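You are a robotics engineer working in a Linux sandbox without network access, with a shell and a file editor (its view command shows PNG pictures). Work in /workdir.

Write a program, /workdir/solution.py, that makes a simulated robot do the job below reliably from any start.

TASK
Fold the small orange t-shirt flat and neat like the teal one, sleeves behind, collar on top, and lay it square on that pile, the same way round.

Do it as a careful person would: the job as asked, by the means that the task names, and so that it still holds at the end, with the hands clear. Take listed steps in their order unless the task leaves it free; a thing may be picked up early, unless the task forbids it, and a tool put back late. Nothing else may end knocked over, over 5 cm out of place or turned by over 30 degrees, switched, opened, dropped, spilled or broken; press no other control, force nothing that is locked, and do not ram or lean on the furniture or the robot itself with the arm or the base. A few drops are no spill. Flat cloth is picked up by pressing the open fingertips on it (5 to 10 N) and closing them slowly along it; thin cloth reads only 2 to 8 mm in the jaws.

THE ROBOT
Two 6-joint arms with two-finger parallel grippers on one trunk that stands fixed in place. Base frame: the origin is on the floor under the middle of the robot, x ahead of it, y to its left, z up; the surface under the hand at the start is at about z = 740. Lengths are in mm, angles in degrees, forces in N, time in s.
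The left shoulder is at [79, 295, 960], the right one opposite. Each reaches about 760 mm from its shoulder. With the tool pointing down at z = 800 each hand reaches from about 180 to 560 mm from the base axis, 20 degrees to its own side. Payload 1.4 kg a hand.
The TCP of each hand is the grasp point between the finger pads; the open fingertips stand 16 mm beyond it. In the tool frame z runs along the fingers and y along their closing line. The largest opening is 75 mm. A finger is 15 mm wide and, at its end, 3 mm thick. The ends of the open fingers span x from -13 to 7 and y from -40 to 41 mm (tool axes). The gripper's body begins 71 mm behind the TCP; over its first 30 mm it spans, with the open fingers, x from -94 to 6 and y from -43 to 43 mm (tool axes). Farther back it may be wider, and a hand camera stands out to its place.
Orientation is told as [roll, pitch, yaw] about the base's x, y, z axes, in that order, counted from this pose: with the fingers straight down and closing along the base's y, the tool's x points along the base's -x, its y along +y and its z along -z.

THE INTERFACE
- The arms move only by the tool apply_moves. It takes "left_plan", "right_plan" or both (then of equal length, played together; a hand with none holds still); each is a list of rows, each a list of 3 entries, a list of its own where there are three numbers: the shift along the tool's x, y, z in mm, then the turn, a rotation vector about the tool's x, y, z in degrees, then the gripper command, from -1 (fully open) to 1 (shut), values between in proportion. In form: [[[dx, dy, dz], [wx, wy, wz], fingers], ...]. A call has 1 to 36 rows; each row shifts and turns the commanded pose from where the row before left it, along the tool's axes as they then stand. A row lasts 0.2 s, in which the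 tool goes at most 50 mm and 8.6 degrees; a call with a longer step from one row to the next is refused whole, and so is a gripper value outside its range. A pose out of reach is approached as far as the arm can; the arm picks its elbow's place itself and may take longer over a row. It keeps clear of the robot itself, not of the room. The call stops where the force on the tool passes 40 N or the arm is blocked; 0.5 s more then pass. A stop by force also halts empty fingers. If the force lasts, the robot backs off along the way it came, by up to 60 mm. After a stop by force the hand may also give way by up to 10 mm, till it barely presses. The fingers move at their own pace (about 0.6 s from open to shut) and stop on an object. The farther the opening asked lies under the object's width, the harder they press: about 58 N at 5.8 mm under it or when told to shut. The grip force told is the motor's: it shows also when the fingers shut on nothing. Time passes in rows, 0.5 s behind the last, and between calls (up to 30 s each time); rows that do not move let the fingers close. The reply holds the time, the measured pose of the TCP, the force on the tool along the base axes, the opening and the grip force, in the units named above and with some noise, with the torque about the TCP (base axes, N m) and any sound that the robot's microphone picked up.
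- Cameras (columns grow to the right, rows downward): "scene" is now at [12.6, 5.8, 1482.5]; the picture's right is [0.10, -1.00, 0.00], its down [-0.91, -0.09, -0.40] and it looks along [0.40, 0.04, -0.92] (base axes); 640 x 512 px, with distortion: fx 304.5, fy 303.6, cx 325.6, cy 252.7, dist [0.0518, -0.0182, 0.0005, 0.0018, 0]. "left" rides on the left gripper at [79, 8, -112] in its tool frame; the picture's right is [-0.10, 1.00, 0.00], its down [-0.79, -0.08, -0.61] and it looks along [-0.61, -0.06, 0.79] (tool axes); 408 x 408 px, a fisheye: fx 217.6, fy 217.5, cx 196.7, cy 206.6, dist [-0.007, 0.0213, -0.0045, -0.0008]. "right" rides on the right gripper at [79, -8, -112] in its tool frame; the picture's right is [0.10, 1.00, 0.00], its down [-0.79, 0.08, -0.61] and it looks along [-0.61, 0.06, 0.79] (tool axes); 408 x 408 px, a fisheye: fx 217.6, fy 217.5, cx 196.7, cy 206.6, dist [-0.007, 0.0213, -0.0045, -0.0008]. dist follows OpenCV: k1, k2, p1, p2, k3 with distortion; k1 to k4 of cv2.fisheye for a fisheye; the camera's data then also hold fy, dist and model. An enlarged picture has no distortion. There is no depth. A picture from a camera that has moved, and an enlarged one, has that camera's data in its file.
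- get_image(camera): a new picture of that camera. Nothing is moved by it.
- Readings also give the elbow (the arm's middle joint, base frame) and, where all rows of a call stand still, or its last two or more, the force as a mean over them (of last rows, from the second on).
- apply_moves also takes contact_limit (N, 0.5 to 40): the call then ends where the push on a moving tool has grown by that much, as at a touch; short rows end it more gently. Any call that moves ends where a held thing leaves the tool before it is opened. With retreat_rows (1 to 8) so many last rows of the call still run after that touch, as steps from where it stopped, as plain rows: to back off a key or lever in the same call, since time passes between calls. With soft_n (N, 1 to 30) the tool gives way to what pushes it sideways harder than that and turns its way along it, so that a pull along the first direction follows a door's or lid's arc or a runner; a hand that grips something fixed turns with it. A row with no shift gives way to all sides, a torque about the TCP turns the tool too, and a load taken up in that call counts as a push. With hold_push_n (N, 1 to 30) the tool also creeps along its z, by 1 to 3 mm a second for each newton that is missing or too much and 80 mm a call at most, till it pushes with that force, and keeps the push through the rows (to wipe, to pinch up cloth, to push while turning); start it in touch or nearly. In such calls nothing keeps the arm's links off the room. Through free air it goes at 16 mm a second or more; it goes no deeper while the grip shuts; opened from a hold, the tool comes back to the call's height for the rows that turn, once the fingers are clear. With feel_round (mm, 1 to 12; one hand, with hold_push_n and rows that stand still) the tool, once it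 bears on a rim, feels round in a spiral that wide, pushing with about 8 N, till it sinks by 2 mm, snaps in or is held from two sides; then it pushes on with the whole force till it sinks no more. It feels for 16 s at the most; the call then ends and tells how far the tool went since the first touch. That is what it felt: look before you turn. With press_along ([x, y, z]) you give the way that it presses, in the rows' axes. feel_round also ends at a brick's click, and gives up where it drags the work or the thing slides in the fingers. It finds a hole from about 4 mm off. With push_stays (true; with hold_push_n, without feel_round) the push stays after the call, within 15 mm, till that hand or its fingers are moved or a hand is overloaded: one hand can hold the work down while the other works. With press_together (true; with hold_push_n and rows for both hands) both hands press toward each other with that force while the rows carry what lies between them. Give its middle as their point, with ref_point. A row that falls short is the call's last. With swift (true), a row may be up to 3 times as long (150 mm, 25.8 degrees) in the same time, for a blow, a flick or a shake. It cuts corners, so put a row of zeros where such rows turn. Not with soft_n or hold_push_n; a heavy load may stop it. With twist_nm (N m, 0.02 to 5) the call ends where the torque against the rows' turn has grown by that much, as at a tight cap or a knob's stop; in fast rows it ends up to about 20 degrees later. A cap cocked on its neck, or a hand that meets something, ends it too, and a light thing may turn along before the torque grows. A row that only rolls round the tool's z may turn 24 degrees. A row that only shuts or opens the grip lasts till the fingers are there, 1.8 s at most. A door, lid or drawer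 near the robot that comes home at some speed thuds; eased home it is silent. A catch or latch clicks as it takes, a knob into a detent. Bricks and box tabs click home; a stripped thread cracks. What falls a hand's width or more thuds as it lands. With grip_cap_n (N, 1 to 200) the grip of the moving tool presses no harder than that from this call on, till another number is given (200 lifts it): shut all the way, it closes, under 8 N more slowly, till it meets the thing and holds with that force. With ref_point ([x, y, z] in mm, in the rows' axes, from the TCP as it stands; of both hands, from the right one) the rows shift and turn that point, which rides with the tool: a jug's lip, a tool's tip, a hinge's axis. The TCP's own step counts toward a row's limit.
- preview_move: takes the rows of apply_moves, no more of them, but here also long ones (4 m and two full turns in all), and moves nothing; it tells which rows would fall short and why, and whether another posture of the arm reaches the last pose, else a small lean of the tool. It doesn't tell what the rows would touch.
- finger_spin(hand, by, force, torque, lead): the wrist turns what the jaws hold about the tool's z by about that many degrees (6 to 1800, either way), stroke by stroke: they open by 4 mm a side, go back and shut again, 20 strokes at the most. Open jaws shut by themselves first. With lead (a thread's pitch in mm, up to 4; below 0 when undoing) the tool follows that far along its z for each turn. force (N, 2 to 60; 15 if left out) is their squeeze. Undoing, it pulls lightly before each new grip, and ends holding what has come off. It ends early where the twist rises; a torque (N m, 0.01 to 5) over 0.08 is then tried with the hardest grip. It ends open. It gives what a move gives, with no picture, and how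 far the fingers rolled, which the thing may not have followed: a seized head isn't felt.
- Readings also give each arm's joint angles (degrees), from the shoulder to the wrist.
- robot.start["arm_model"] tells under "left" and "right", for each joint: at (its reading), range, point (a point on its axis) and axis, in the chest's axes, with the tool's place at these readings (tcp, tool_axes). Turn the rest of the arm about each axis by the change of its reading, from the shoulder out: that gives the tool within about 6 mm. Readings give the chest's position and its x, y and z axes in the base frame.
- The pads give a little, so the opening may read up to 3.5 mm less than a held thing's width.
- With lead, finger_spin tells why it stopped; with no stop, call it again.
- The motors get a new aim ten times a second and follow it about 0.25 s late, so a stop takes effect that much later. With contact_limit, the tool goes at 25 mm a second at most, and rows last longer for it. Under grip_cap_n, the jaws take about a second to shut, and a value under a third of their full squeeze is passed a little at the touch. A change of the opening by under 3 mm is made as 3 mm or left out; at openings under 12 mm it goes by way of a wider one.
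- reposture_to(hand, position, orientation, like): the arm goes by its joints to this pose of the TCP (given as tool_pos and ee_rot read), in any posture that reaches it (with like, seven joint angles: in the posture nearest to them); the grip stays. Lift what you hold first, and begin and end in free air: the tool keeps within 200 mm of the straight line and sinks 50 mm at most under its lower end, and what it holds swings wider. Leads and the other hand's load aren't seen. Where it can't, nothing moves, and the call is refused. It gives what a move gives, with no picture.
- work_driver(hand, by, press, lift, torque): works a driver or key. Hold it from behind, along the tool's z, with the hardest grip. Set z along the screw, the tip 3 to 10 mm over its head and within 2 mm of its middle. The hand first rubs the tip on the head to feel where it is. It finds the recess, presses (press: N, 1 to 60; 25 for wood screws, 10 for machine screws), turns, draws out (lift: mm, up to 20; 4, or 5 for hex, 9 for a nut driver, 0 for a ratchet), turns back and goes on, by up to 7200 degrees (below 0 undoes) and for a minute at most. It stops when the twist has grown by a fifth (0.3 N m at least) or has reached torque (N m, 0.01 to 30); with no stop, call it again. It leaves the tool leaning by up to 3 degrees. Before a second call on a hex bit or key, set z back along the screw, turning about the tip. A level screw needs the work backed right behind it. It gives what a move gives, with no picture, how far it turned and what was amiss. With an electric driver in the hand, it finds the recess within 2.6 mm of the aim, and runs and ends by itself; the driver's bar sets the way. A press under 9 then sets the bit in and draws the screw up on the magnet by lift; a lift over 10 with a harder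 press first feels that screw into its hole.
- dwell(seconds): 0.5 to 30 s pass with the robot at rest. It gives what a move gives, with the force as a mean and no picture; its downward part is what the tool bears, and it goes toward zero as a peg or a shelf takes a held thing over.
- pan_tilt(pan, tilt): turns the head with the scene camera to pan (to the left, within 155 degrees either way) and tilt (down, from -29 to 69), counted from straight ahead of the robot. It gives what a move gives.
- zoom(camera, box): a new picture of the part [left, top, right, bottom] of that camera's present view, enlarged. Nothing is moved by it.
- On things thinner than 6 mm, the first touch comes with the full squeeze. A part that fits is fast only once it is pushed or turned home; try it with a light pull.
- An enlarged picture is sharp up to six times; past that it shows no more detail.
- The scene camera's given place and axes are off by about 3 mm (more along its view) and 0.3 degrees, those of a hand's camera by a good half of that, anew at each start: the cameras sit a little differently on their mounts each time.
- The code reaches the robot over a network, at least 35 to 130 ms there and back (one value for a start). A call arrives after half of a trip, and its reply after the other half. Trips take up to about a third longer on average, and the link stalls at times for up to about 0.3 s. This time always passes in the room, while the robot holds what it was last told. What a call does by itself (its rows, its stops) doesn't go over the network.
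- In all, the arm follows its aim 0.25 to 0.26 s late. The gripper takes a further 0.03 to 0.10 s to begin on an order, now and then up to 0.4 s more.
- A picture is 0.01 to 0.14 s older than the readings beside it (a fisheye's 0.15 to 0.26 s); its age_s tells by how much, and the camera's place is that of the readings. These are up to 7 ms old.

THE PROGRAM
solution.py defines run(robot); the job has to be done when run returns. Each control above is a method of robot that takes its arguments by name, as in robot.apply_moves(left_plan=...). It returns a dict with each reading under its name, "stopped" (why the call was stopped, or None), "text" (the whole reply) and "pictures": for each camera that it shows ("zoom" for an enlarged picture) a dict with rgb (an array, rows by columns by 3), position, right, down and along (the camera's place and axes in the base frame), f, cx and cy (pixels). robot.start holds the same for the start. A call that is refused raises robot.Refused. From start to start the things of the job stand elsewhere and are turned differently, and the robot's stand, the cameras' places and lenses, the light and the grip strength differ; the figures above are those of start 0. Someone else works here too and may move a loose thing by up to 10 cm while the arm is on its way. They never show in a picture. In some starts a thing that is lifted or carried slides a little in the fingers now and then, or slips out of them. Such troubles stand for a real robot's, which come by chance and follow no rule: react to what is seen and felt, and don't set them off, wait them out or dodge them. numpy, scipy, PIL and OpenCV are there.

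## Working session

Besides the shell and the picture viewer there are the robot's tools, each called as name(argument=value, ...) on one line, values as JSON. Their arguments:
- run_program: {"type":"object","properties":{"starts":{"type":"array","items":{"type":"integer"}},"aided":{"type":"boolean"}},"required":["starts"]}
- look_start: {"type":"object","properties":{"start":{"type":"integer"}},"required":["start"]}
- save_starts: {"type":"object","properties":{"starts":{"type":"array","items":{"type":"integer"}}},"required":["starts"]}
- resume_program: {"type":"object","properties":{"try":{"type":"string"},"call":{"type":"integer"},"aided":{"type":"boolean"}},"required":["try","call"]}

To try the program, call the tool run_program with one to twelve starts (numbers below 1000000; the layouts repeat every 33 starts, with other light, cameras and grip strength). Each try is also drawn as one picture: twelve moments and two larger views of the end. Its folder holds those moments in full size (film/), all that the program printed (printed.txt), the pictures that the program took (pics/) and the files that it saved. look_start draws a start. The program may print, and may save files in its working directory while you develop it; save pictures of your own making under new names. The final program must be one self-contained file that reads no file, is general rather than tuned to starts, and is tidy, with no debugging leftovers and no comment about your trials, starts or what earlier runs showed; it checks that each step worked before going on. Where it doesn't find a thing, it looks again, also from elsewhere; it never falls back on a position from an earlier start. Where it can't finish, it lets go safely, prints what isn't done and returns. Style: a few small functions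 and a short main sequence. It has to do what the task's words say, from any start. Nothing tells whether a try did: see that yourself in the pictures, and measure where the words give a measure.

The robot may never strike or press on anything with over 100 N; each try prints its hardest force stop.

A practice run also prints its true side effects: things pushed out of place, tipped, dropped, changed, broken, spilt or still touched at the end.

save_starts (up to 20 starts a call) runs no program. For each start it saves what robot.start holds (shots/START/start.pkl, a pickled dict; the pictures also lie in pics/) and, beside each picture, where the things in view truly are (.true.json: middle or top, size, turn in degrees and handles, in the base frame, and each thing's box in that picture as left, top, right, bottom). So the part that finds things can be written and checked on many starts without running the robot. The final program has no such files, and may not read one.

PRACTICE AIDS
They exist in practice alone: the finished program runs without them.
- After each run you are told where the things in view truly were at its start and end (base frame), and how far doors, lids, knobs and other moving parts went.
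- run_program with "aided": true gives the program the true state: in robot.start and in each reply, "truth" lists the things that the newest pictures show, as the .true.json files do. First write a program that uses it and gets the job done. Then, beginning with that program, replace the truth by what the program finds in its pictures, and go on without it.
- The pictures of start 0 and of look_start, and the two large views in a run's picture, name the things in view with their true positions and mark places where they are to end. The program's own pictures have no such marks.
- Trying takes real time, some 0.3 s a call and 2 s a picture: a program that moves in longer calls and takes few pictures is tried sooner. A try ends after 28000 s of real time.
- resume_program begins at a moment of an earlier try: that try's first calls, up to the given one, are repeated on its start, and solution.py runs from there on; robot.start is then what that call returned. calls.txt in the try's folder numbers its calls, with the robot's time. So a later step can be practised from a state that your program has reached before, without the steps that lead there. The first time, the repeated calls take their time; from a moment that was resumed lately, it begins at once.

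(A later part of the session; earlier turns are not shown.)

View /workdir/dev/a.png

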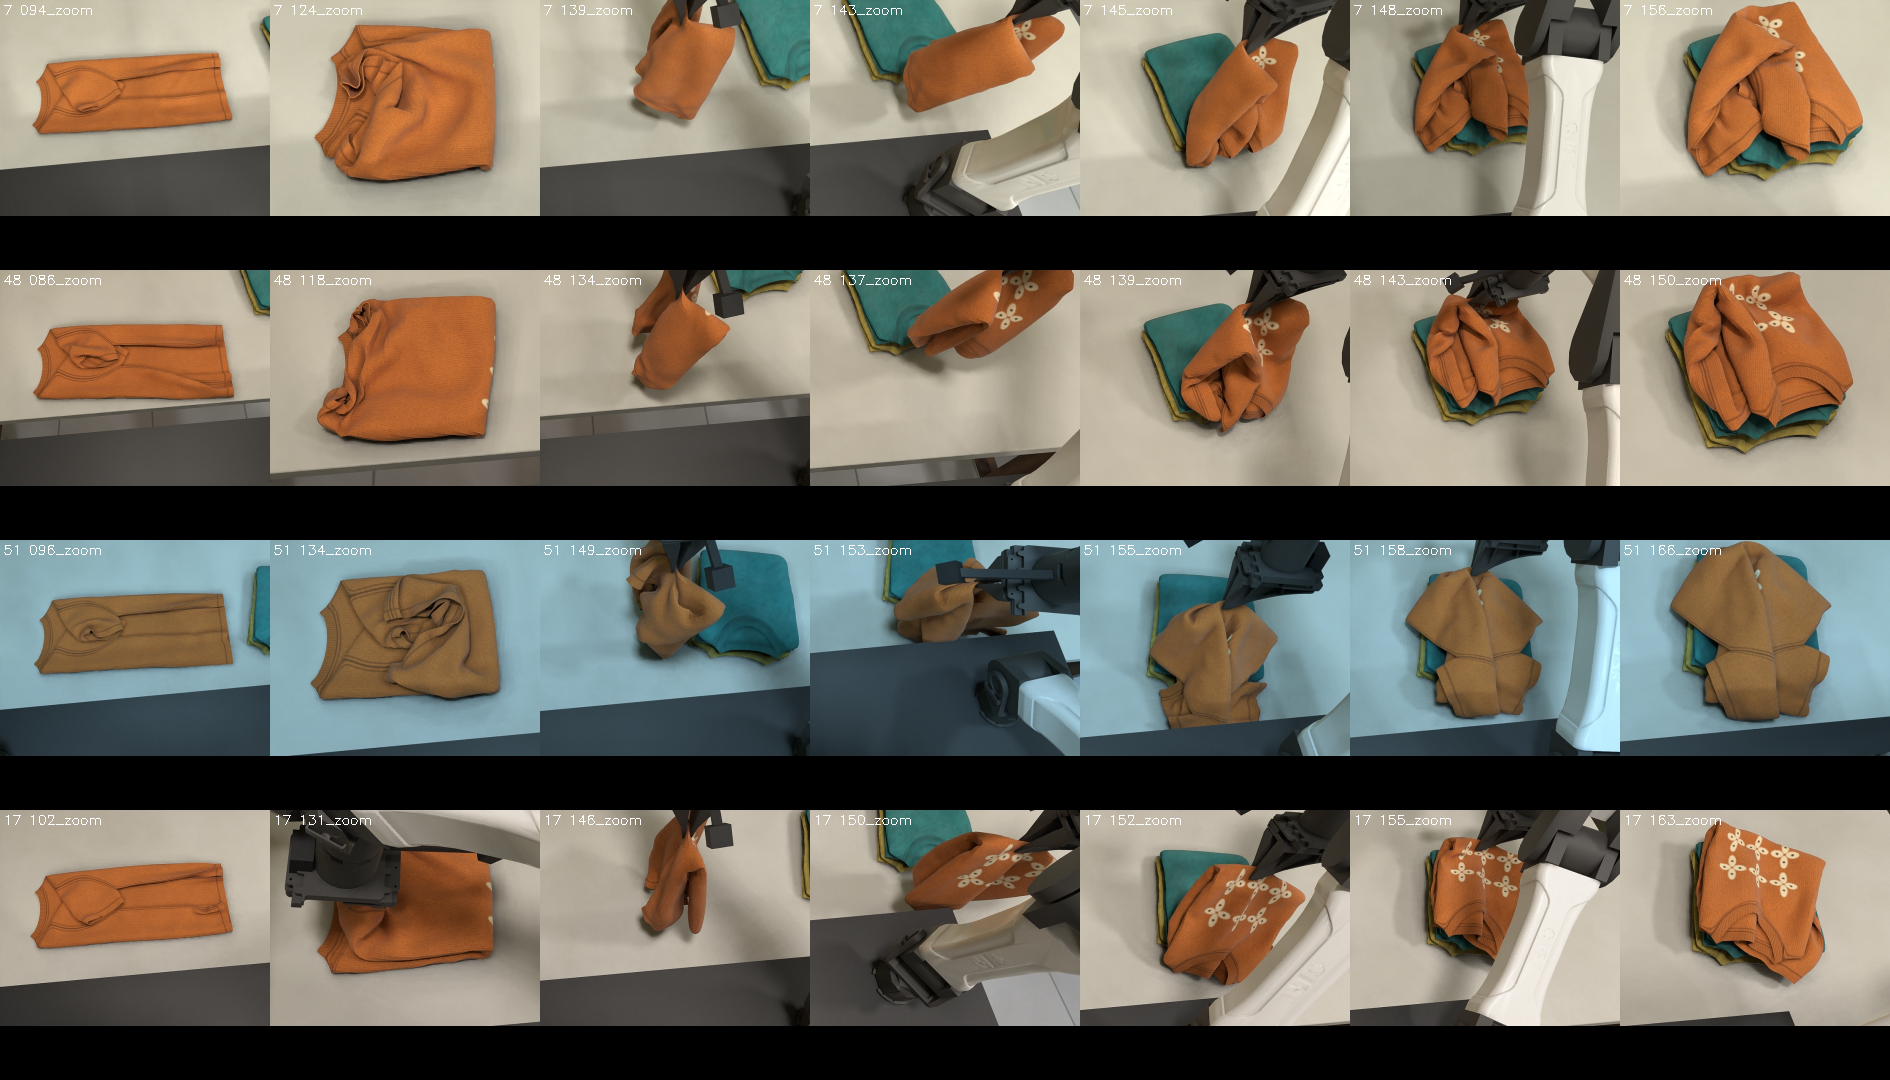

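View /workdir/dev/b.png

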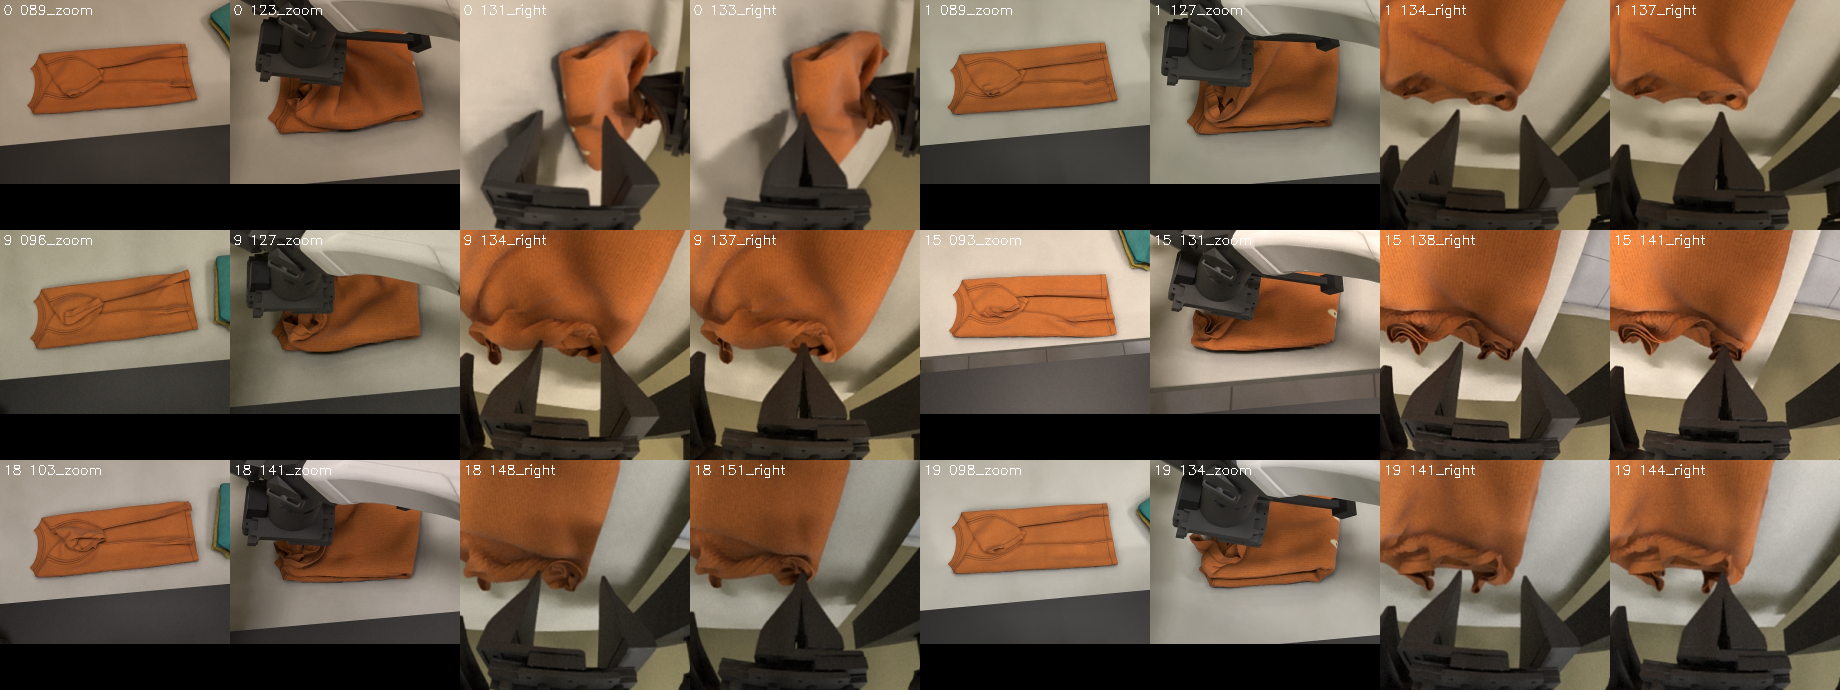

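```bash
cd /workdir; ls; ls dev runs | head -100; cat dev/core.py
```

```text
__pycache__
dev
pics
runs
shots
solution.py
start0
dev:
a.png
b.png
core.py
dbg.py
e1.py
e2.py
e3.py
e4.py
keys.py
lib0.py
lib1.py
lib2.py
log.py
m1.py
mk.sh
mont.py
ov.py
ov0.png
ov1.png
ov2.png
sel.py
steps.py
t1.py
t2.py
t3.py
tops.py
tv.png
tv.py
util.py
var.py

runs:
002_start1
004_start0
005_start1
005_start16
005_start7
006_start0
006_start1
006_start19
006_start23
006_start4
006_start7
007_start1
007_start16
007_start18
007_start19
007_start2
007_start22
007_start23
007_start4
008_start0
008_start1
008_start15
008_start17
008_start7
008_start9
009_start0
009_start1
009_start15
009_start17
009_start18
009_start19
009_start2
009_start7
009_start9
010_start0
010_start1
010_start15
010_start17
010_start18
010_start19
010_start48
010_start51
010_start7
010_start9
011_start0
011_start1
011_start15
011_start17
011_start18
011_start19
011_start48
011_start51
011_start7
011_start9
import cv2
import numpy as np
from scipy.spatial import cKDTree
from scipy.spatial.transform import Rotation

HANDS = ("left", "right")
SHOULDER = {"left": np.array([60.0, 300.0, 960.0]), "right": np.array([60.0, -300.0, 960.0])}
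TABLE = 740.0
UP = np.array([0.0, 0.0, 1.0])
DOWN = np.diag([-1.0, 1.0, -1.0])
TIP = 16.0
PILE_HEIGHT = 42.0

# Half of the shirt's outline: (distance from the hem, distance from the middle line).
PATTERN = [(0, 166), (263, 166), (247, 204), (337, 259), (400, 165), (440, 67), (450, 54), (439, 30), (435, 0)]
LENGTH = 450.0


class Trouble(Exception):
    """A step did not work and cannot be mended."""


# ---------------------------------------------------------------- geometry

def unit(deg):
    return np.array([np.cos(np.radians(deg)), np.sin(np.radians(deg)), 0.0])


def heading(vec):
    return np.degrees(np.arctan2(vec[1], vec[0]))


def wrap(deg):
    return (deg + 180) % 360 - 180


def turn(axis, deg):
    return Rotation.from_rotvec(np.asarray(axis, float) * np.radians(deg)).as_matrix()


def tool(yaw, pitch=0.0, roll=0.0):
    """Tool axes; pitch points the fingers along the heading yaw, roll to the left of it."""
    return turn(UP, yaw) @ turn([1, 0, 0], roll) @ turn([0, 1, 0], -pitch) @ DOWN


class Frame:
    """Axes on the table: s runs toward a garment's collar, v to the left of that."""

    def __init__(self, origin, angle):
        self.origin, self.angle = np.array([origin[0], origin[1], TABLE]), angle
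        self.s, self.v = unit(angle), unit(angle + 90)

    def at(self, s, v, z=0.0):
        return self.origin + s * self.s + v * self.v + z * UP

    def local(self, points):
        d = np.asarray(points)[..., :2] - self.origin[:2]
        return np.stack([d @ self.s[:2], d @ self.v[:2]], -1)


def joints(hand, tip, axes):
    """Stretch (mm) of the arm and its joint angles for a fingertip pose."""
    x, z = axes[:, 0], axes[:, 2]
    wrist = tip - 182.4 * z - 43.7 * x - SHOULDER[hand]
    out, side = unit(heading(wrist)), unit(heading(wrist) + 90)
    pitch = np.arctan2(z @ out, -z[2])
    r, h = wrist @ out - 20 - 74 * np.sin(pitch), wrist[2] + 74 * np.cos(pitch)
    bend = np.arccos(np.clip((r * r + h * h - 264.0 ** 2 - 252.3 ** 2) / (2 * 264.0 * 252.3), -1, 1))
    upper = np.arctan2(r, h) - np.arctan2(252.3 * np.sin(bend), 264.0 + 252.3 * np.cos(bend))
    elbow = bend + np.radians(13.8)
    rest = -out * np.cos(pitch) - UP * np.sin(pitch)
    spin = np.arctan2(np.cross(x, rest) @ z, rest @ x)
    return np.hypot(r, h), np.degrees([upper, elbow, np.pi - pitch - upper - elbow, np.arcsin(z @ side), spin])


def margin(hand, tip, axes):
    """How far a pose lies inside the arm's limits; negative when it is out of reach."""
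    stretch, q = joints(hand, tip, axes)
    return min((510 - stretch) / 2, *(np.array([118, 172, 88, 88, 118]) - np.abs(q)))


def lean(hand, tip, axes, about=None):
    """The axes, leaned outward (about a given line, if any) as little as is needed to reach the point."""
    side = unit(heading(tip - SHOULDER[hand]) - 90)
    about = side if about is None else about * np.sign(about @ side)
    return max((turn(about, a) @ axes for a in range(0, 71, 2)), key=lambda o: min(margin(hand, tip, o), 4))


# ---------------------------------------------------------------- seeing

def project(pic, points):
    d = np.asarray(points, float) - pic["position"]
    depth = np.maximum(d @ pic["along"], 1.0)
    x, y = d @ pic["right"] / depth, d @ pic["down"] / depth
    k = pic.get("dist")
    if pic.get("model") == "fisheye":
        r = np.hypot(x, y) + 1e-9
        t = np.arctan(r)
        scale = t * (1 + k[0] * t ** 2 + k[1] * t ** 4 + k[2] * t ** 6 + k[3] * t ** 8) / r
        x, y = x * scale, y * scale
    elif k is not None:
        r2 = np.minimum(x * x + y * y, 3.0)
        scale = 1 + k[0] * r2 + k[1] * r2 ** 2 + k[4] * r2 ** 3
        x, y = (x * scale + 2 * k[2] * x * y + k[3] * (r2 + 2 * x * x),
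                y * scale + k[2] * (r2 + 2 * y * y) + 2 * k[3] * x * y)
    return np.stack([pic["f"] * x + pic["cx"], pic.get("fy", pic["f"]) * y + pic["cy"]], -1)


def top_view(pic, centre, half, height, step=1.0):
    """The picture as seen from above on a level plane; rows run along x, columns along y."""
    offsets = np.arange(-half, half + step / 2, step)
    x, y = np.meshgrid(centre[0] + offsets, centre[1] + offsets, indexing="ij")
    uv = project(pic, np.dstack([x, y, np.full_like(x, TABLE + height)])).astype(np.float32)
    rgb = cv2.GaussianBlur(pic["rgb"].astype(np.float32), (0, 0), 0.7)
    pale = rgb.min(2)
    white = rgb[pale >= np.percentile(pale, 90)].mean(0)
    return cv2.remap(rgb * (200 / white), uv[..., 0], uv[..., 1], cv2.INTER_LINEAR)


def colour_mask(rgb, colour):
    r, g, b = np.moveaxis(rgb, -1, 0)
    if colour == "orange":
        return ((r - g) > 0.15 * (r + g) + 2) & ((r - b) > 0.25 * (r + b))
    return ((g - r) > 0.2 * (r + g) + 2) & (b > 0.7 * g)


def outline(pic, colour, centre, half, height, step=1.0):
    """Outline (base x, y) of the largest patch of that colour, or None."""
    mask = colour_mask(top_view(pic, centre, half, height, step), colour).astype(np.uint8)
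    mask = cv2.morphologyEx(mask, cv2.MORPH_OPEN, np.ones((3, 3), np.uint8))
    mask = cv2.morphologyEx(mask, cv2.MORPH_CLOSE, np.ones((5, 5), np.uint8))
    found = max(cv2.findContours(mask, cv2.RETR_EXTERNAL, cv2.CHAIN_APPROX_NONE)[0], key=cv2.contourArea, default=None)
    if found is None or cv2.contourArea(found) * step ** 2 < 3000:
        return None
    return found[:, 0, ::-1] * step - half + np.asarray(centre[:2], float)


def pattern(v_low=-300.0, v_high=300.0, s_low=0.0):
    """Points along the outline that the shirt has when it is folded at these lines."""
    half = np.array([(0, 0)] + PATTERN, float)
    corners = np.vstack([half, half[-2::-1] * [1, -1]])
    mask = np.zeros((480, 600), np.uint8)
    cv2.fillPoly(mask, [np.int32(corners[:, ::-1] + [300, 10])], 1)
    mask[:, :int(300 + v_low)] = mask[:, int(301 + v_high):] = mask[:int(10 + s_low)] = 0
    return cv2.findContours(mask, cv2.RETR_EXTERNAL, cv2.CHAIN_APPROX_NONE)[0][0][:, 0, ::-1] - [10.0, 300.0]


def fit(model, points, angles):
    """The frame that lays the model outline best on the points, and the mean gap left."""
    tree, points, results = cKDTree(model), points[::3], []
    for angle in angles:
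        frame = Frame(points.mean(0) - turn(UP, angle)[:2, :2] @ model.mean(0), angle)
        for _ in range(40):
            gap, nearest = tree.query(frame.local(points))
            weight = 1 / (1 + (gap / 8) ** 2)
            a, b = (p - np.average(p, 0, weight) for p in (model[nearest], points))
            angle = np.degrees(np.arctan2(weight @ (a[:, 0] * b[:, 1] - a[:, 1] * b[:, 0]), weight @ (a * b).sum(1)))
            frame = Frame(np.average(points - model[nearest] @ turn(UP, angle)[:2, :2].T, 0, weight), angle)
        results.append((frame, gap.mean()))
    return min(results, key=lambda r: r[1])


def edge(local, axis, sign, low, high):
    """Offset and slope of the outline's outermost side along that axis, between low and high on the other."""
    other = local[:, 1 - axis]
    spots = [x for x in np.arange(low, high + 1, 6.0) if np.any(np.abs(other - x) < 3)]
    if len(spots) < 4:
        raise Trouble("an edge of the cloth is not where it should be")
    reach = [sign * np.max(sign * local[np.abs(other - x) < 3, axis]) for x in spots]
    return np.poly1d(np.polyfit(spots, reach, 1))


# ---------------------------------------------------------------- moving

class Arms:
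    """Moves the fingertips through absolute poses and keeps track of what was commanded."""

    PARK = {"left": (np.array([270.0, 440.0, 980.0]), tool(25)), "right": (np.array([130.0, -600.0, 980.0]), tool(-70))}

    def __init__(self, robot):
        self.robot, self.reply = robot, robot.start
        self.aim = {h: self.pose(h) for h in HANDS}
        self.opening = {h: self.width(h) if self.width(h) > 30 or self.reply[h + "_gripper_force"] < 5 else 0.0 for h in HANDS}
        self.scene = None

    def pose(self, hand):
        axes = Rotation.from_euler("xyz", self.reply[hand + "_ee_rot"], degrees=True).as_matrix() @ DOWN
        return np.array(self.reply[hand + "_tool_pos"]) + TIP * axes[:, 2], axes

    def width(self, hand):
        return self.reply[hand + "_grip_width"]

    def rows(self, hand, count, tip, axes, opening=None):
        start, now = self.aim[hand]
        spin = Rotation.from_matrix(now.T @ axes).as_rotvec() / count
        self.opening[hand] = self.opening[hand] if opening is None else opening
        grip, rows = float(np.clip(1 - self.opening[hand] / 37.5, -1, 1)), []
        for _ in range(count):
            then = now @ Rotation.from_rotvec(spin).as_matrix()
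            shift = (tip - start) / count - TIP * (then[:, 2] - now[:, 2])
            rows.append([(now.T @ shift).tolist(), np.degrees(spin).tolist(), grip])
            now = then
        self.aim[hand] = (np.array(tip, float), axes)
        return rows

    def move(self, paths, step=45.0, **options):
        """paths: for each hand a list of (fingertip, axes[, opening]). False if the move was stopped."""
        plans = {h: [] for h in paths}
        for goals in zip(*paths.values()):
            count = 1
            for hand, (tip, axes, *_) in zip(paths, goals):
                swing = np.degrees(Rotation.from_matrix(self.aim[hand][1].T @ axes).magnitude())
                count = max(count, int(np.ceil(max(np.linalg.norm(tip - self.aim[hand][0]) / step, swing / 8.4))))
            for hand, goal in zip(paths, goals):
                plans[hand] += self.rows(hand, count, *goal)
        for i in range(0, max(map(len, plans.values())), 36):
            self.reply = self.robot.apply_moves(**{h + "_plan": p[i:i + 36] for h, p in plans.items()}, **options)
            if self.reply["stopped"] or "out of reach" in self.reply["text"]:
                self.aim.update({h: self.pose(h) for h in paths})
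                return False
        return True

    def shift(self, shifts, step=45.0, **options):
        return self.move({h: [(self.aim[h][0] + d, self.aim[h][1])] for h, d in shifts.items()}, step, **options)

    def grip(self, hands, opening):
        """Opens or shuts the jaws and waits for them."""
        self.move({h: [(*self.aim[h], opening)] * (1 if opening else 2) for h in hands}, grip_cap_n=CFG["cap"])

    def press(self, hands, firm=1.0):
        """Lowers the fingertips onto the work till the soft joints have given way by a set amount."""
        self.shift({h: UP * (TABLE - 2 - self.aim[h][0][2]) for h in hands}, step=12)
        for _ in range(2):
            give = {h: firm * (6 + np.linalg.norm((self.aim[h][0] - SHOULDER[h])[:2]) / 40) for h in hands}
            more = {h: give[h] - (self.pose(h)[0][2] - self.aim[h][0][2]) for h in hands}
            if max(more.values()) < 3:
                break
            self.shift({h: -UP * max(more[h], 0) for h in hands}, step=12)

    def rise(self, hands, height=100.0):
        goals = {h: np.append(self.aim[h][0][:2], TABLE + height) for h in hands}
        self.move({h: [(p, lean(h, p, self.aim[h][1]))] for h, p in goals.items()}, step=30)

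    def swing(self, goals, opening=None):
        """Takes the hands through free air to the poses, each on a curve round its own shoulder."""
        paths = {}
        for hand, (tip, axes) in goals.items():
            (a, start), base = self.aim[hand], SHOULDER[hand]
            polar = np.array([[np.linalg.norm((p - base)[:2]), heading(p - base), p[2] - base[2]] for p in (a, tip)])
            spin = Rotation.from_matrix((turn(UP, -polar[0, 1]) @ start).T @ turn(UP, -polar[1, 1]) @ axes).as_rotvec()
            paths[hand] = []
            for t in (0.25, 0.5, 0.75, 1.0):
                r, bearing, z = polar[0] + t * (polar[1] - polar[0])
                p = base + r * unit(bearing) + z * UP
                o = turn(UP, bearing - polar[0, 1]) @ start @ Rotation.from_rotvec(t * spin).as_matrix()
                paths[hand].append((p, lean(hand, p, o), opening))
        return self.move(paths)

    def approach(self, poses, opening, height):
        """Brings the fingertips from above to that height over the poses."""
        self.swing({h: (p + 100 * UP, axes) for h, (p, axes) in poses.items()}, opening)
        self.move({h: [(p + height * UP, lean(h, p + height * UP, axes, axes[:, 1]))] for h, (p, axes) in poses.items()})

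    def park(self, hands=HANDS):
        self.swing({h: self.PARK[h] for h in hands})
        self.aim.update({h: self.pose(h) for h in hands if np.linalg.norm(self.pose(h)[0] - self.aim[h][0]) > 15})

    def picture(self, camera):
        return self.robot.get_image(camera=camera)["pictures"][camera]

    def close_up(self, centre, half):
        self.scene = self.scene or self.picture("scene")
        uv = project(self.scene, [[centre[0] + i, centre[1] + j, TABLE] for i in (-half, half) for j in (-half, half)])
        box = np.clip([uv.min(0), uv.max(0)], 0, np.array(self.scene["rgb"].shape[1::-1]) - 1)
        return self.robot.zoom(camera="scene", box=[int(x) for x in box.ravel()])["pictures"]["zoom"]


def find(arms, colour, height):
    """Outline of the garment of that colour: a look at the whole table, then a close one."""
    for pan in (None, 20, -35, -5):
        if pan is not None:
            arms.robot.pan_tilt(pan=pan, tilt=62)
        arms.scene = arms.picture("scene")
        rough = outline(arms.scene, colour, (500, -100), 750, height, step=4.0)
        if rough is not None:
            centre, half = (rough.max(0) + rough.min(0)) / 2, np.ceil(np.ptp(rough, axis=0).max() / 2 + 30)
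            fine = outline(arms.close_up(centre, half), colour, centre, half, height)
            if fine is not None:
                return fine
    raise Trouble(f"the {colour} shirt is not in view")


def hand_offset(arms, hand, points, spot):
    """How far the hand, standing on the cloth, is from the spot, judged by the outline in its own picture."""
    half, reach = 45, 35
    tip = arms.pose(hand)[0]
    view = top_view(arms.picture(hand), tip, half, tip[2] - TABLE)
    cloth, level = colour_mask(view, "orange"), view.mean(2)
    bare = ~cloth & (level > 75)
    seen = cloth.astype(np.float32) - bare
    expected = -np.ones((2 * (half + reach) + 1,) * 2, np.float32)
    cv2.fillPoly(expected, [np.int32(np.round(points - spot[:2] + half + reach))[:, ::-1]], 1)
    score = cv2.matchTemplate(expected, seen, cv2.TM_CCORR) / max(np.abs(seen).sum(), 1)
    offsets = reach - np.indices(score.shape)
    best = np.unravel_index(np.argmax(score - 2e-5 * (offsets ** 2).sum(0)), score.shape)
    if score[best] < 0.8 or min(cloth.mean(), bare.mean()) < 0.04:
        return None
    return np.append(offsets[:, best[0], best[1]], 0.0)
```

```bash
cd /workdir; cat dev/steps.py; cat dev/dbg.py; cat dev/var.py; cat dev/mk.sh; cat dev/tops.py dev/sel.py dev/util.py
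```

```text
# ---------------------------------------------------------------- handling the cloth

def slide(arms, frame, goal, spots, spread=0.0, y_min=-np.inf):
    """Presses both closed hands on the cloth and slides it from one frame to the other."""
    swing = wrap(goal.angle - frame.angle)
    middle = np.mean(list(spots.values()), 0)
    start, end = frame.at(*middle), goal.at(*middle)
    shares = np.linspace(0, 1, int(max(abs(swing) / 7, np.linalg.norm(end - start) / 25, 2)) + 2)
    corners = np.array([frame.at(s, k * v) - start for s, v in PATTERN for k in (1, -1)])
    centres = [start + t * (end - start) for t in shares]
    for t, centre in zip(shares[1:], centres[1:]):
        centre[1] = max(centre[1], y_min - (corners @ turn(UP, swing * t)[1]).min())
    paths = {}
    for hand, spot in spots.items():
        arm = frame.at(*spot) - start
        tips = [c + turn(UP, swing * t) @ arm * (1 + spread * min(4 * t, 1) / np.linalg.norm(arm)) for c, t in zip(centres, shares)]
        yaw = heading(tips[len(tips) // 2] - SHOULDER[hand]) - swing / 2
        paths[hand] = [(p, lean(hand, p, tool(yaw + swing * t))) for p, t in zip(tips, shares)]
    arms.approach({h: p[0] for h, p in paths.items()}, 0, 25)
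    arms.press(HANDS, firm=0.7)
    arms.move({h: [(np.append(p[:2], arms.aim[h][0][2]), axes) for p, axes in path[1:]] for h, path in paths.items()})
    lag = {h: (arms.aim[h][0] - arms.pose(h)[0]) * [1, 1, 0] for h in HANDS}
    arms.shift(lag, step=20)
    arms.shift({h: 20 * UP - lag[h] for h in HANDS}, step=20)
    arms.rise(HANDS)
    arms.park()


def pinch(arms, poses, points, opening, height):
    """Pinches up the cloth at the poses; gives each hand's aiming offset, or None if it holds nothing."""
    arms.approach(poses, opening, height + 14)
    aims = {h: 2 * p - arms.pose(h)[0] for h, (p, _) in poses.items()}
    hands = list(poses)
    for last in (False, False, True):
        arms.move({h: [(np.append(aims[h][:2], TABLE + height + 14), arms.aim[h][1])] for h in hands})
        arms.press(hands)
        misses = {h: hand_offset(arms, h, points, poses[h][0]) for h in hands}
        DBG("pressed %s" % {h: m if m is None else m[:2].tolist() for h, m in misses.items()})
        hands = [h for h, m in misses.items() if m is not None and np.linalg.norm(m) > 3.5]
        if last or not hands:
            break
        aims.update({h: arms.aim[h][0] + misses[h] for h in hands})
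        arms.shift({h: UP * (TABLE + height + 14 - arms.aim[h][0][2]) for h in hands})
    offsets = {h: (arms.pose(h)[0] - p) * [1, 1, 0] for h, (p, _) in poses.items()}
    arms.grip(poses, 0)
    arms.shift({h: UP * (TABLE + 18 - arms.aim[h][0][2]) for h in poses})
    DBG("lifted")
    if min(arms.width(h) for h in poses) < 1.0:
        arms.grip(poses, opening)
        return None
    return offsets


def arc(start, end, rise, count=12):
    """Points on a flattened half circle from start to end."""
    return [start + (end - start) * (1 - np.cos(t)) / 2 + UP * (rise * np.sin(t) + 8 * (t < 2))
            for t in np.linspace(0, np.pi, count + 1)[1:]]


def fold_side(arms, frame, points, side, line):
    """Folds one side with its sleeve over at the line (v as a function of s), a hand at each end."""
    opening = CFG["opening"]
    inset = CFG["inset"] + opening / 2
    local = frame.local(points)
    seam = side * edge(local, 1, side, 15, 90)(14)
    hem = edge(local, 0, -1, *sorted((side * 110, side * 155)))(side * 150)
    depth = np.max(side * local[:, 1]) - CFG["cuff"]
    span = local[side * local[:, 1] > depth, 0]
    spots = {"right": (hem + 14, seam - inset), "left": ((span.min() + span.max()) / 2, depth - opening / 2)}
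    poses, paths = {}, {}
    for hand, (s, v) in spots.items():
        fold = side * line(s)
        height = CFG["z"] + (4 if side < 0 and hand == "left" else 0)
        start, end = frame.at(s, side * v), frame.at(s, side * (2 * (fold + CFG["slack"]) - v + opening / 2), height)
        tips = arc(start, end, 0.7 * (v - opening / 2 - fold))
        axes = max((tool(frame.angle + a) for a in (0, 180)), key=lambda o: min(margin(hand, p, o) for p in [start] + tips))
        poses[hand], paths[hand] = (start + 3 * axes[:, 0], axes), [(p + 3 * axes[:, 0], axes) for p in tips]
    offsets = pinch(arms, poses, points, opening, 4)
    if offsets is not None:
        arms.move({h: [(p + offsets[h], lean(h, p + offsets[h], axes, frame.s)) for p, axes in path] for h, path in paths.items()})
        arms.grip(HANDS, CFG["release"])
        ends = {h: arms.aim[h][0] - side * frame.v * d for h, d in (("left", CFG["sweep"]), ("right", CFG["sweep_r"]))}
        arms.move({h: [(p, lean(h, p, arms.aim[h][1], frame.s))] for h, p in ends.items()}, step=15)
        DBG("swept")
    arms.rise(HANDS)
    arms.park()
    return offsets is not None


def fold_hem(arms, frame, points, line):
    """Folds the hem half over onto the collar half at s = line."""
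    opening = CFG["hem_opening"]
    local = frame.local(points)
    hem = edge(local, 0, -1, -70, 70)
    poses, paths = {}, {}
    for hand, side in (("left", -1), ("right", 1)):
        v = edge(local, 1, side, 12, 70)(20) - side * (CFG["inset"] + opening / 2)
        s = hem(v) + 14
        start, end = frame.at(s, v), frame.at(2 * line - s - CFG["hook"], v, 24)
        tips = arc(start, end, 0.6 * (line - s), 20)
        axes = tool(frame.angle + (180 if hand == "left" else 0), CFG["pitch"][hand])
        poses[hand] = (start, lean(hand, start, axes, axes[:, 1]))
        paths[hand] = [(p, lean(hand, p, axes, axes[:, 1])) for p in tips]
    offsets = pinch(arms, poses, points, opening, 7)
    if offsets is not None:
        arms.move({h: [(p + offsets[h], lean(h, p + offsets[h], axes, frame.v)) for p, axes in path] for h, path in paths.items()})
        DBG("over")
        arms.grip(HANDS, 30)
        if CFG["comb"]:
            back = {h: path[-1][0] + offsets[h] - frame.s * 55 + frame.v * (15 if h == "left" else -15) for h, path in paths.items()}
            arms.shift({h: 45 * UP for h in HANDS})
            axes = {"left": tool(frame.angle + 180, 10), "right": tool(frame.angle, 25)}
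            way = lambda h, d, z: (back[h] + frame.s * d + (z - 24) * UP, lean(h, back[h] + frame.s * d + (z - 24) * UP, axes[h], frame.v), 0)
            arms.move({h: [way(h, 0, 70), way(h, 0, CFG["comb"])] for h in HANDS}, step=15)
            DBG("comb", cams=["left"])
            arms.move({h: [way(h, d, CFG["comb"]) for d in (40, 80, 115)] for h in HANDS}, step=15)
            DBG("combed", cams=["left"])
    arms.rise(HANDS)
    arms.park()
    return offsets is not None


def rectangle(points, angle):
    """Frame at the middle of the smallest rectangle round the points, its s nearest to the angle, and its size."""
    turned = cv2.minAreaRect(points.astype(np.float32))[2]
    frame = Frame((0, 0), angle + (turned - angle + 45) % 90 - 45)
    local = frame.local(points)
    return Frame(frame.at(*(local.max(0) + local.min(0)) / 2), frame.angle), np.ptp(local, axis=0)


def scoop(arms, frame, points):
    """Slides a finger of the right hand under the middle of the fold and grips the whole packet."""
    opening, local = 55, frame.local(points)
    s = edge(local, 0, -1, -50, 50)(0)
    v = np.mean([edge(local, 1, k, s + 20, s + 100)(s + 30) for k in (1, -1)])
    axes = tool(frame.angle - 90, 0, CFG["scoop"])
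    lower = lambda d, z: frame.at(s + d, v, z) + (opening / 2 + 3) * axes[:, 1] + 3 * axes[:, 0]
    hold = frame.at(s + 130, v)
    arms.approach({"left": (hold, tool(-60, 10))}, 0, 40)
    arms.approach({"right": (lower(-22, 0), axes)}, opening, 15)
    arms.move({"left": [(hold + 2 * UP, tool(-60, 10))], "right": [(lower(-22, -12), axes)]}, step=8)
    floor = arms.pose("right")[0][2] - lower(0, 0)[2]
    DBG("down %.0f" % floor)
    arms.move({"right": [(lower(-22, floor + CFG["hover"]), axes), (lower(CFG["depth"], floor + CFG["hover"] + 1), axes)]}, step=8)
    DBG("under", cams=["right"])
    arms.grip(["right"], 0)
    DBG("shut", cams=["right"])
    arms.rise(["left"])
    arms.park(["left"])


def lay(arms, pile, size):
    """Lifts the packet till it hangs and lays it on the pile, collar first."""
    tip, axes = arms.aim["right"]
    top = PILE_HEIGHT
    up, hanging = np.array([310.0, -130.0, TABLE + top + CFG["hang"]]), tool(heading(-axes[:, 0]))
    arms.move({"right": [(tip + 60 * UP, axes), (up, lean("right", up, hanging))]}, step=25)
    DBG("hang", zoom=up, half=200)
    far = size[0] / 2 - CFG["stub"]
    first = pile.at(-size[0] / 2 - CFG["drag"], 0, top + CFG["hang"])
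    first += pile.s * max(185 + 91 * abs(pile.s[1]) - first[0], 0) / pile.s[0]
    axes = tool(pile.angle - 90)
    arms.move({"right": [(p, lean("right", p, axes, pile.v)) for p in (up - [0, 60, 0], first)]}, step=25)
    DBG("above", zoom=first, half=200, cams=["right"])
    last = pile.at(far, 0, top + CFG["lay_z"]) + 3 * axes[:, 0]
    tips = [first + (last - first) * t for t in np.linspace(0, 1, 13)[1:]]
    path = [(p, lean("right", p, tool(pile.angle - 90, 0, -30 * (i + 1) / 12), pile.v)) for i, p in enumerate(tips)]
    arms.move({"right": path[:6]})
    DBG("half", zoom=pile.origin, half=200)
    arms.move({"right": path[6:]})
    DBG("laid", zoom=pile.origin, half=200, cams=["right"])
    arms.grip(["right"], 45)
    p = last + 25 * pile.s + 30 * UP
    arms.move({"right": [(p, lean("right", p, path[-1][1], pile.v))]}, step=10)
    DBG("free", cams=["right"])
    arms.rise(["right"], 160)
    arms.park()


def report(frame, points, tag):
    local = frame.local(points)
    a = (250, 400) if local[:, 0].min() > 100 else (20, 240)
    print(tag, "frame", frame.origin[:2].round(), round(frame.angle, 1), "v+", edge(local, 1, 1, *a)(a).round(), "v-", edge(local, 1, -1, *a)(a).round(), "ext", local.min(0).round(), local.max(0).round())


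def run(robot):
    arms = Arms(robot)
    SETUP(arms)
    robot.pan_tilt(pan=-5, tilt=62)
    half = CFG["half"]
    if robot.start["t"] == 0:
        arms.park()
        pile = find(arms, "teal", 36)
        points = find(arms, "orange", 3)
        frame, gap = fit(pattern(), points, range(0, 360, 30))
        y_hem = max(-175, pile[:, 1].max() + 50)
        goal = Frame((495, y_hem), 90)
        swing = wrap(goal.angle - frame.angle)
        d = CFG["radius"] * unit(90 - swing / 2 - frame.angle)[:2]
        slide(arms, frame, goal, {"left": (CFG["mid"], 0) + d, "right": (CFG["mid"], 0) - d}, CFG["spread"], pile[:, 1].max() + 30)
        points = find(arms, "orange", 3)
        frame, gap = fit(pattern(), points, [goal.angle]); print("gap", gap); report(frame, points, "turned")
        if not fold_side(arms, frame, points, 1, lambda s: half): return
        points = find(arms, "orange", 4)
        frame, gap = fit(pattern(v_high=half), points, [90]); report(frame, points, "near")
        slide(arms, frame, Frame((330, y_hem), 90), {"left": (340, CFG["sv"]), "right": (70, CFG["sv"])})
        points = find(arms, "orange", 4)
        frame, gap = fit(pattern(v_high=half), points, [90]); report(frame, points, "slid")
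        near = edge(frame.local(points), 1, 1, 20, 400)
        if not fold_side(arms, frame, points, -1, near - 2 * half): return
        points = find(arms, "orange", 7)
        frame, gap = fit(pattern(-half, half), points, [90]); report(frame, points, "strip")
        if not fold_hem(arms, frame, points, CFG["line"]): return
    else:
        arms.rise(HANDS, 200); arms.park()
    pile, size = rectangle(find(arms, "teal", 36), 0)
    print("pile", pile.origin.round(), round(pile.angle, 1), size.round())
    points = find(arms, "orange", 14)
    frame, gap = fit(pattern(-half, half, CFG["line"]), points, [90]); report(frame, points, "pack")
    scoop(arms, frame, points)
    lay(arms, pile, size)
    points = find(arms, "orange", PILE_HEIGHT + 14)
    box, size = rectangle(points, pile.angle)
    print("final", pile.local(box.origin).round(), round(box.angle - pile.angle, 1), size.round())

# ---- development hooks
import time, builtins, re
_log = open("log.txt", "w")
def print(*a, **k):
    builtins.print(*a, file=_log, flush=True, **k)
_T0 = time.time()
_A = []
CFG = dict(opening=33, inset=9, cuff=16, slack=7, half=91, hem_opening=32, hook=10, line=216, cap=30, sweep=60, sweep_r=25, sv=30, z=14, release=14, radius=140, mid=245, spread=4, scoop=50, depth=15, hang=220, stub=15, drag=40, lay_z=22, hover=1, comb=0, pitch=dict(left=38, right=30))
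def SETUP(arms):
    _A.append(arms)
    import os, re
    v = VAR.get(int(re.findall(r"start(\d+)", os.getcwd())[-1]), {})
    CFG.update(v); print(v)
def DBG(tag, cams=(), zoom=None, half=280):
    A = _A[0]; r = A.reply
    s = "%s t=%.0f/%.0f" % (tag, r["t"], time.time() - _T0)
    for h in HANDS:
        p, R = A.pose(h)
        if np.linalg.norm(p - A.PARK[h][0]) < 30: continue
        s += " | %s %s e%s F%s w%s" % (h[0], np.round(p).astype(int), np.round(p - A.aim[h][0]).astype(int), np.round(r[h + "_wrist_force"]).astype(int), r[h + "_grip_width"])
    print(s)
    for h in cams: A.picture(h)
    if zoom is not None: A.close_up(zoom, half)
_move = Arms.move
def _checked(self, paths, *a, **k):
    for h, path in paths.items():
        m = [margin(h, g[0], g[1]) for g in path]
        if min(m) < 0:
            g = path[int(np.argmin(m))]
            print("  !! margin", h, np.round(g[0]), np.round(joints(h, *g[:2])[0]), np.round(joints(h, *g[:2])[1]))
    ok = _move(self, paths, *a, **k)
    if not ok: print("  stopped:", str(self.reply["stopped"])[:120], [l[:200] for l in self.reply["text"].split("\n") if "out of reach" in l])
    else:
        for h in paths:
            e = self.pose(h)[0] - self.aim[h][0]
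            if np.linalg.norm(e) > 36: print("  !! off", h, np.round(self.aim[h][0]), np.round(e), repr([l for l in self.reply["text"].split("\n") if not re.match(r"(left_|right_|t:|chest|head)", l)])[:260])
    return ok
Arms.move = _checked
VAR = {0: dict(comb=24), 1: dict(comb=30), 7: dict(), 9: dict(comb=18), 15: dict(comb=24, spread=0), 48: dict(depth=25), 18: dict(comb=24, depth=25), 51: dict(comb=30, depth=5), 17: dict(comb=18, drag=80), 19: dict(comb=24, drag=0)}
cd /workdir; cat dev/core.py dev/steps.py dev/var.py dev/dbg.py $@ > solution.py; python3 -m py_compile solution.py; date
# usage: tops.py out run starts first last [size]: top views of the zoom pictures
from util import *
from core import *
out,run=sys.argv[1],sys.argv[2]
starts=sys.argv[3].split(','); sel=sys.argv[4]; size=int(sys.argv[5]) if len(sys.argv)>5 else 300
rows=[]
for s in starts:
    fs=sorted(glob.glob(f'/workdir/runs/{run}_start{s}/pics/*_zoom.png'))
    fs=eval('fs['+sel+']')
    row=[]
    for f in fs:
        p=load(f)
        d=p['along']; c=p['position']+d*(745-p['position'][2])/d[2]
        o=outline(p,'orange',c,330,5,2.0)
        half=250
        if o is not None:
            c=(o.max(0)+o.min(0))/2; half=max(np.ptp(o,axis=0).max()/2+20,150)
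        im=top_view(p,c,half,8,2*half/size)[::-1,::-1,::-1][:size,:size].copy()
        cv2.putText(im,s+' '+os.path.basename(f)[:3],(3,14),0,0.45,(255,255,255),1,cv2.LINE_AA)
        row.append(im)
    rows.append(row)
cols=int(sys.argv[6]) if len(sys.argv)>6 else None
if cols:
    t=sum(rows,[]); rows=[t[i:i+cols] for i in range(0,len(t),cols)]
n=max(map(len,rows))
cv2.imwrite(f'/workdir/dev/{out}.png',np.vstack([np.hstack(r+[np.zeros((size,size,3),np.uint8)]*(n-len(r))) for r in rows]))
# usage: sel.py out run starts size expr ; expr picks from Z (zooms), L, R (hand pics)
import cv2,glob,numpy as np,os,sys
out,run,starts,size,expr=sys.argv[1:6]; size=int(size); rows=[]
for s in starts.split(','):
    fs=sorted(glob.glob(f'/workdir/runs/{run}_start{s}/pics/*.png'))
    Z=[f for f in fs if 'zoom' in f]; L=[f for f in fs if 'left' in f]; R=[f for f in fs if 'right' in f]; S=[f for f in fs if 'scene' in f]
    t=[]
    for f in eval(expr):
        im=cv2.imread(f)
        if 'left' in f or 'right' in f: im=im[30:330,50:350]
        h,w=im.shape[:2]; m=max(h,w); c=np.zeros((m,m,3),np.uint8); c[:h,:w]=im
        im=cv2.resize(c,(size,size),interpolation=cv2.INTER_AREA); cv2.putText(im,f'{s} '+os.path.basename(f)[:-4],(3,14),0,0.45,(255,255,255),1); t.append(im)
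    rows.append(t)
if len(sys.argv)>6:
    n=int(sys.argv[6]); t=sum(rows,[]); rows=[t[i:i+n] for i in range(0,len(t),n)]
n=max(map(len,rows))
cv2.imwrite(f'/workdir/dev/{out}.png',np.vstack([np.hstack(r+[np.zeros((size,size,3),np.uint8)]*(n-len(r))) for r in rows]))
import sys,json,glob,os; sys.path.insert(0,'/workdir/dev')
import numpy as np, cv2
def load(path):
    path=path[:-4] if path.endswith('.png') else path
    p=json.load(open(path+'.json'))
    p={k:(np.array(v) if isinstance(v,list) else v) for k,v in p.items()}
    p['rgb']=cv2.imread(path+'.png')[:,:,::-1].copy()
    return p
```

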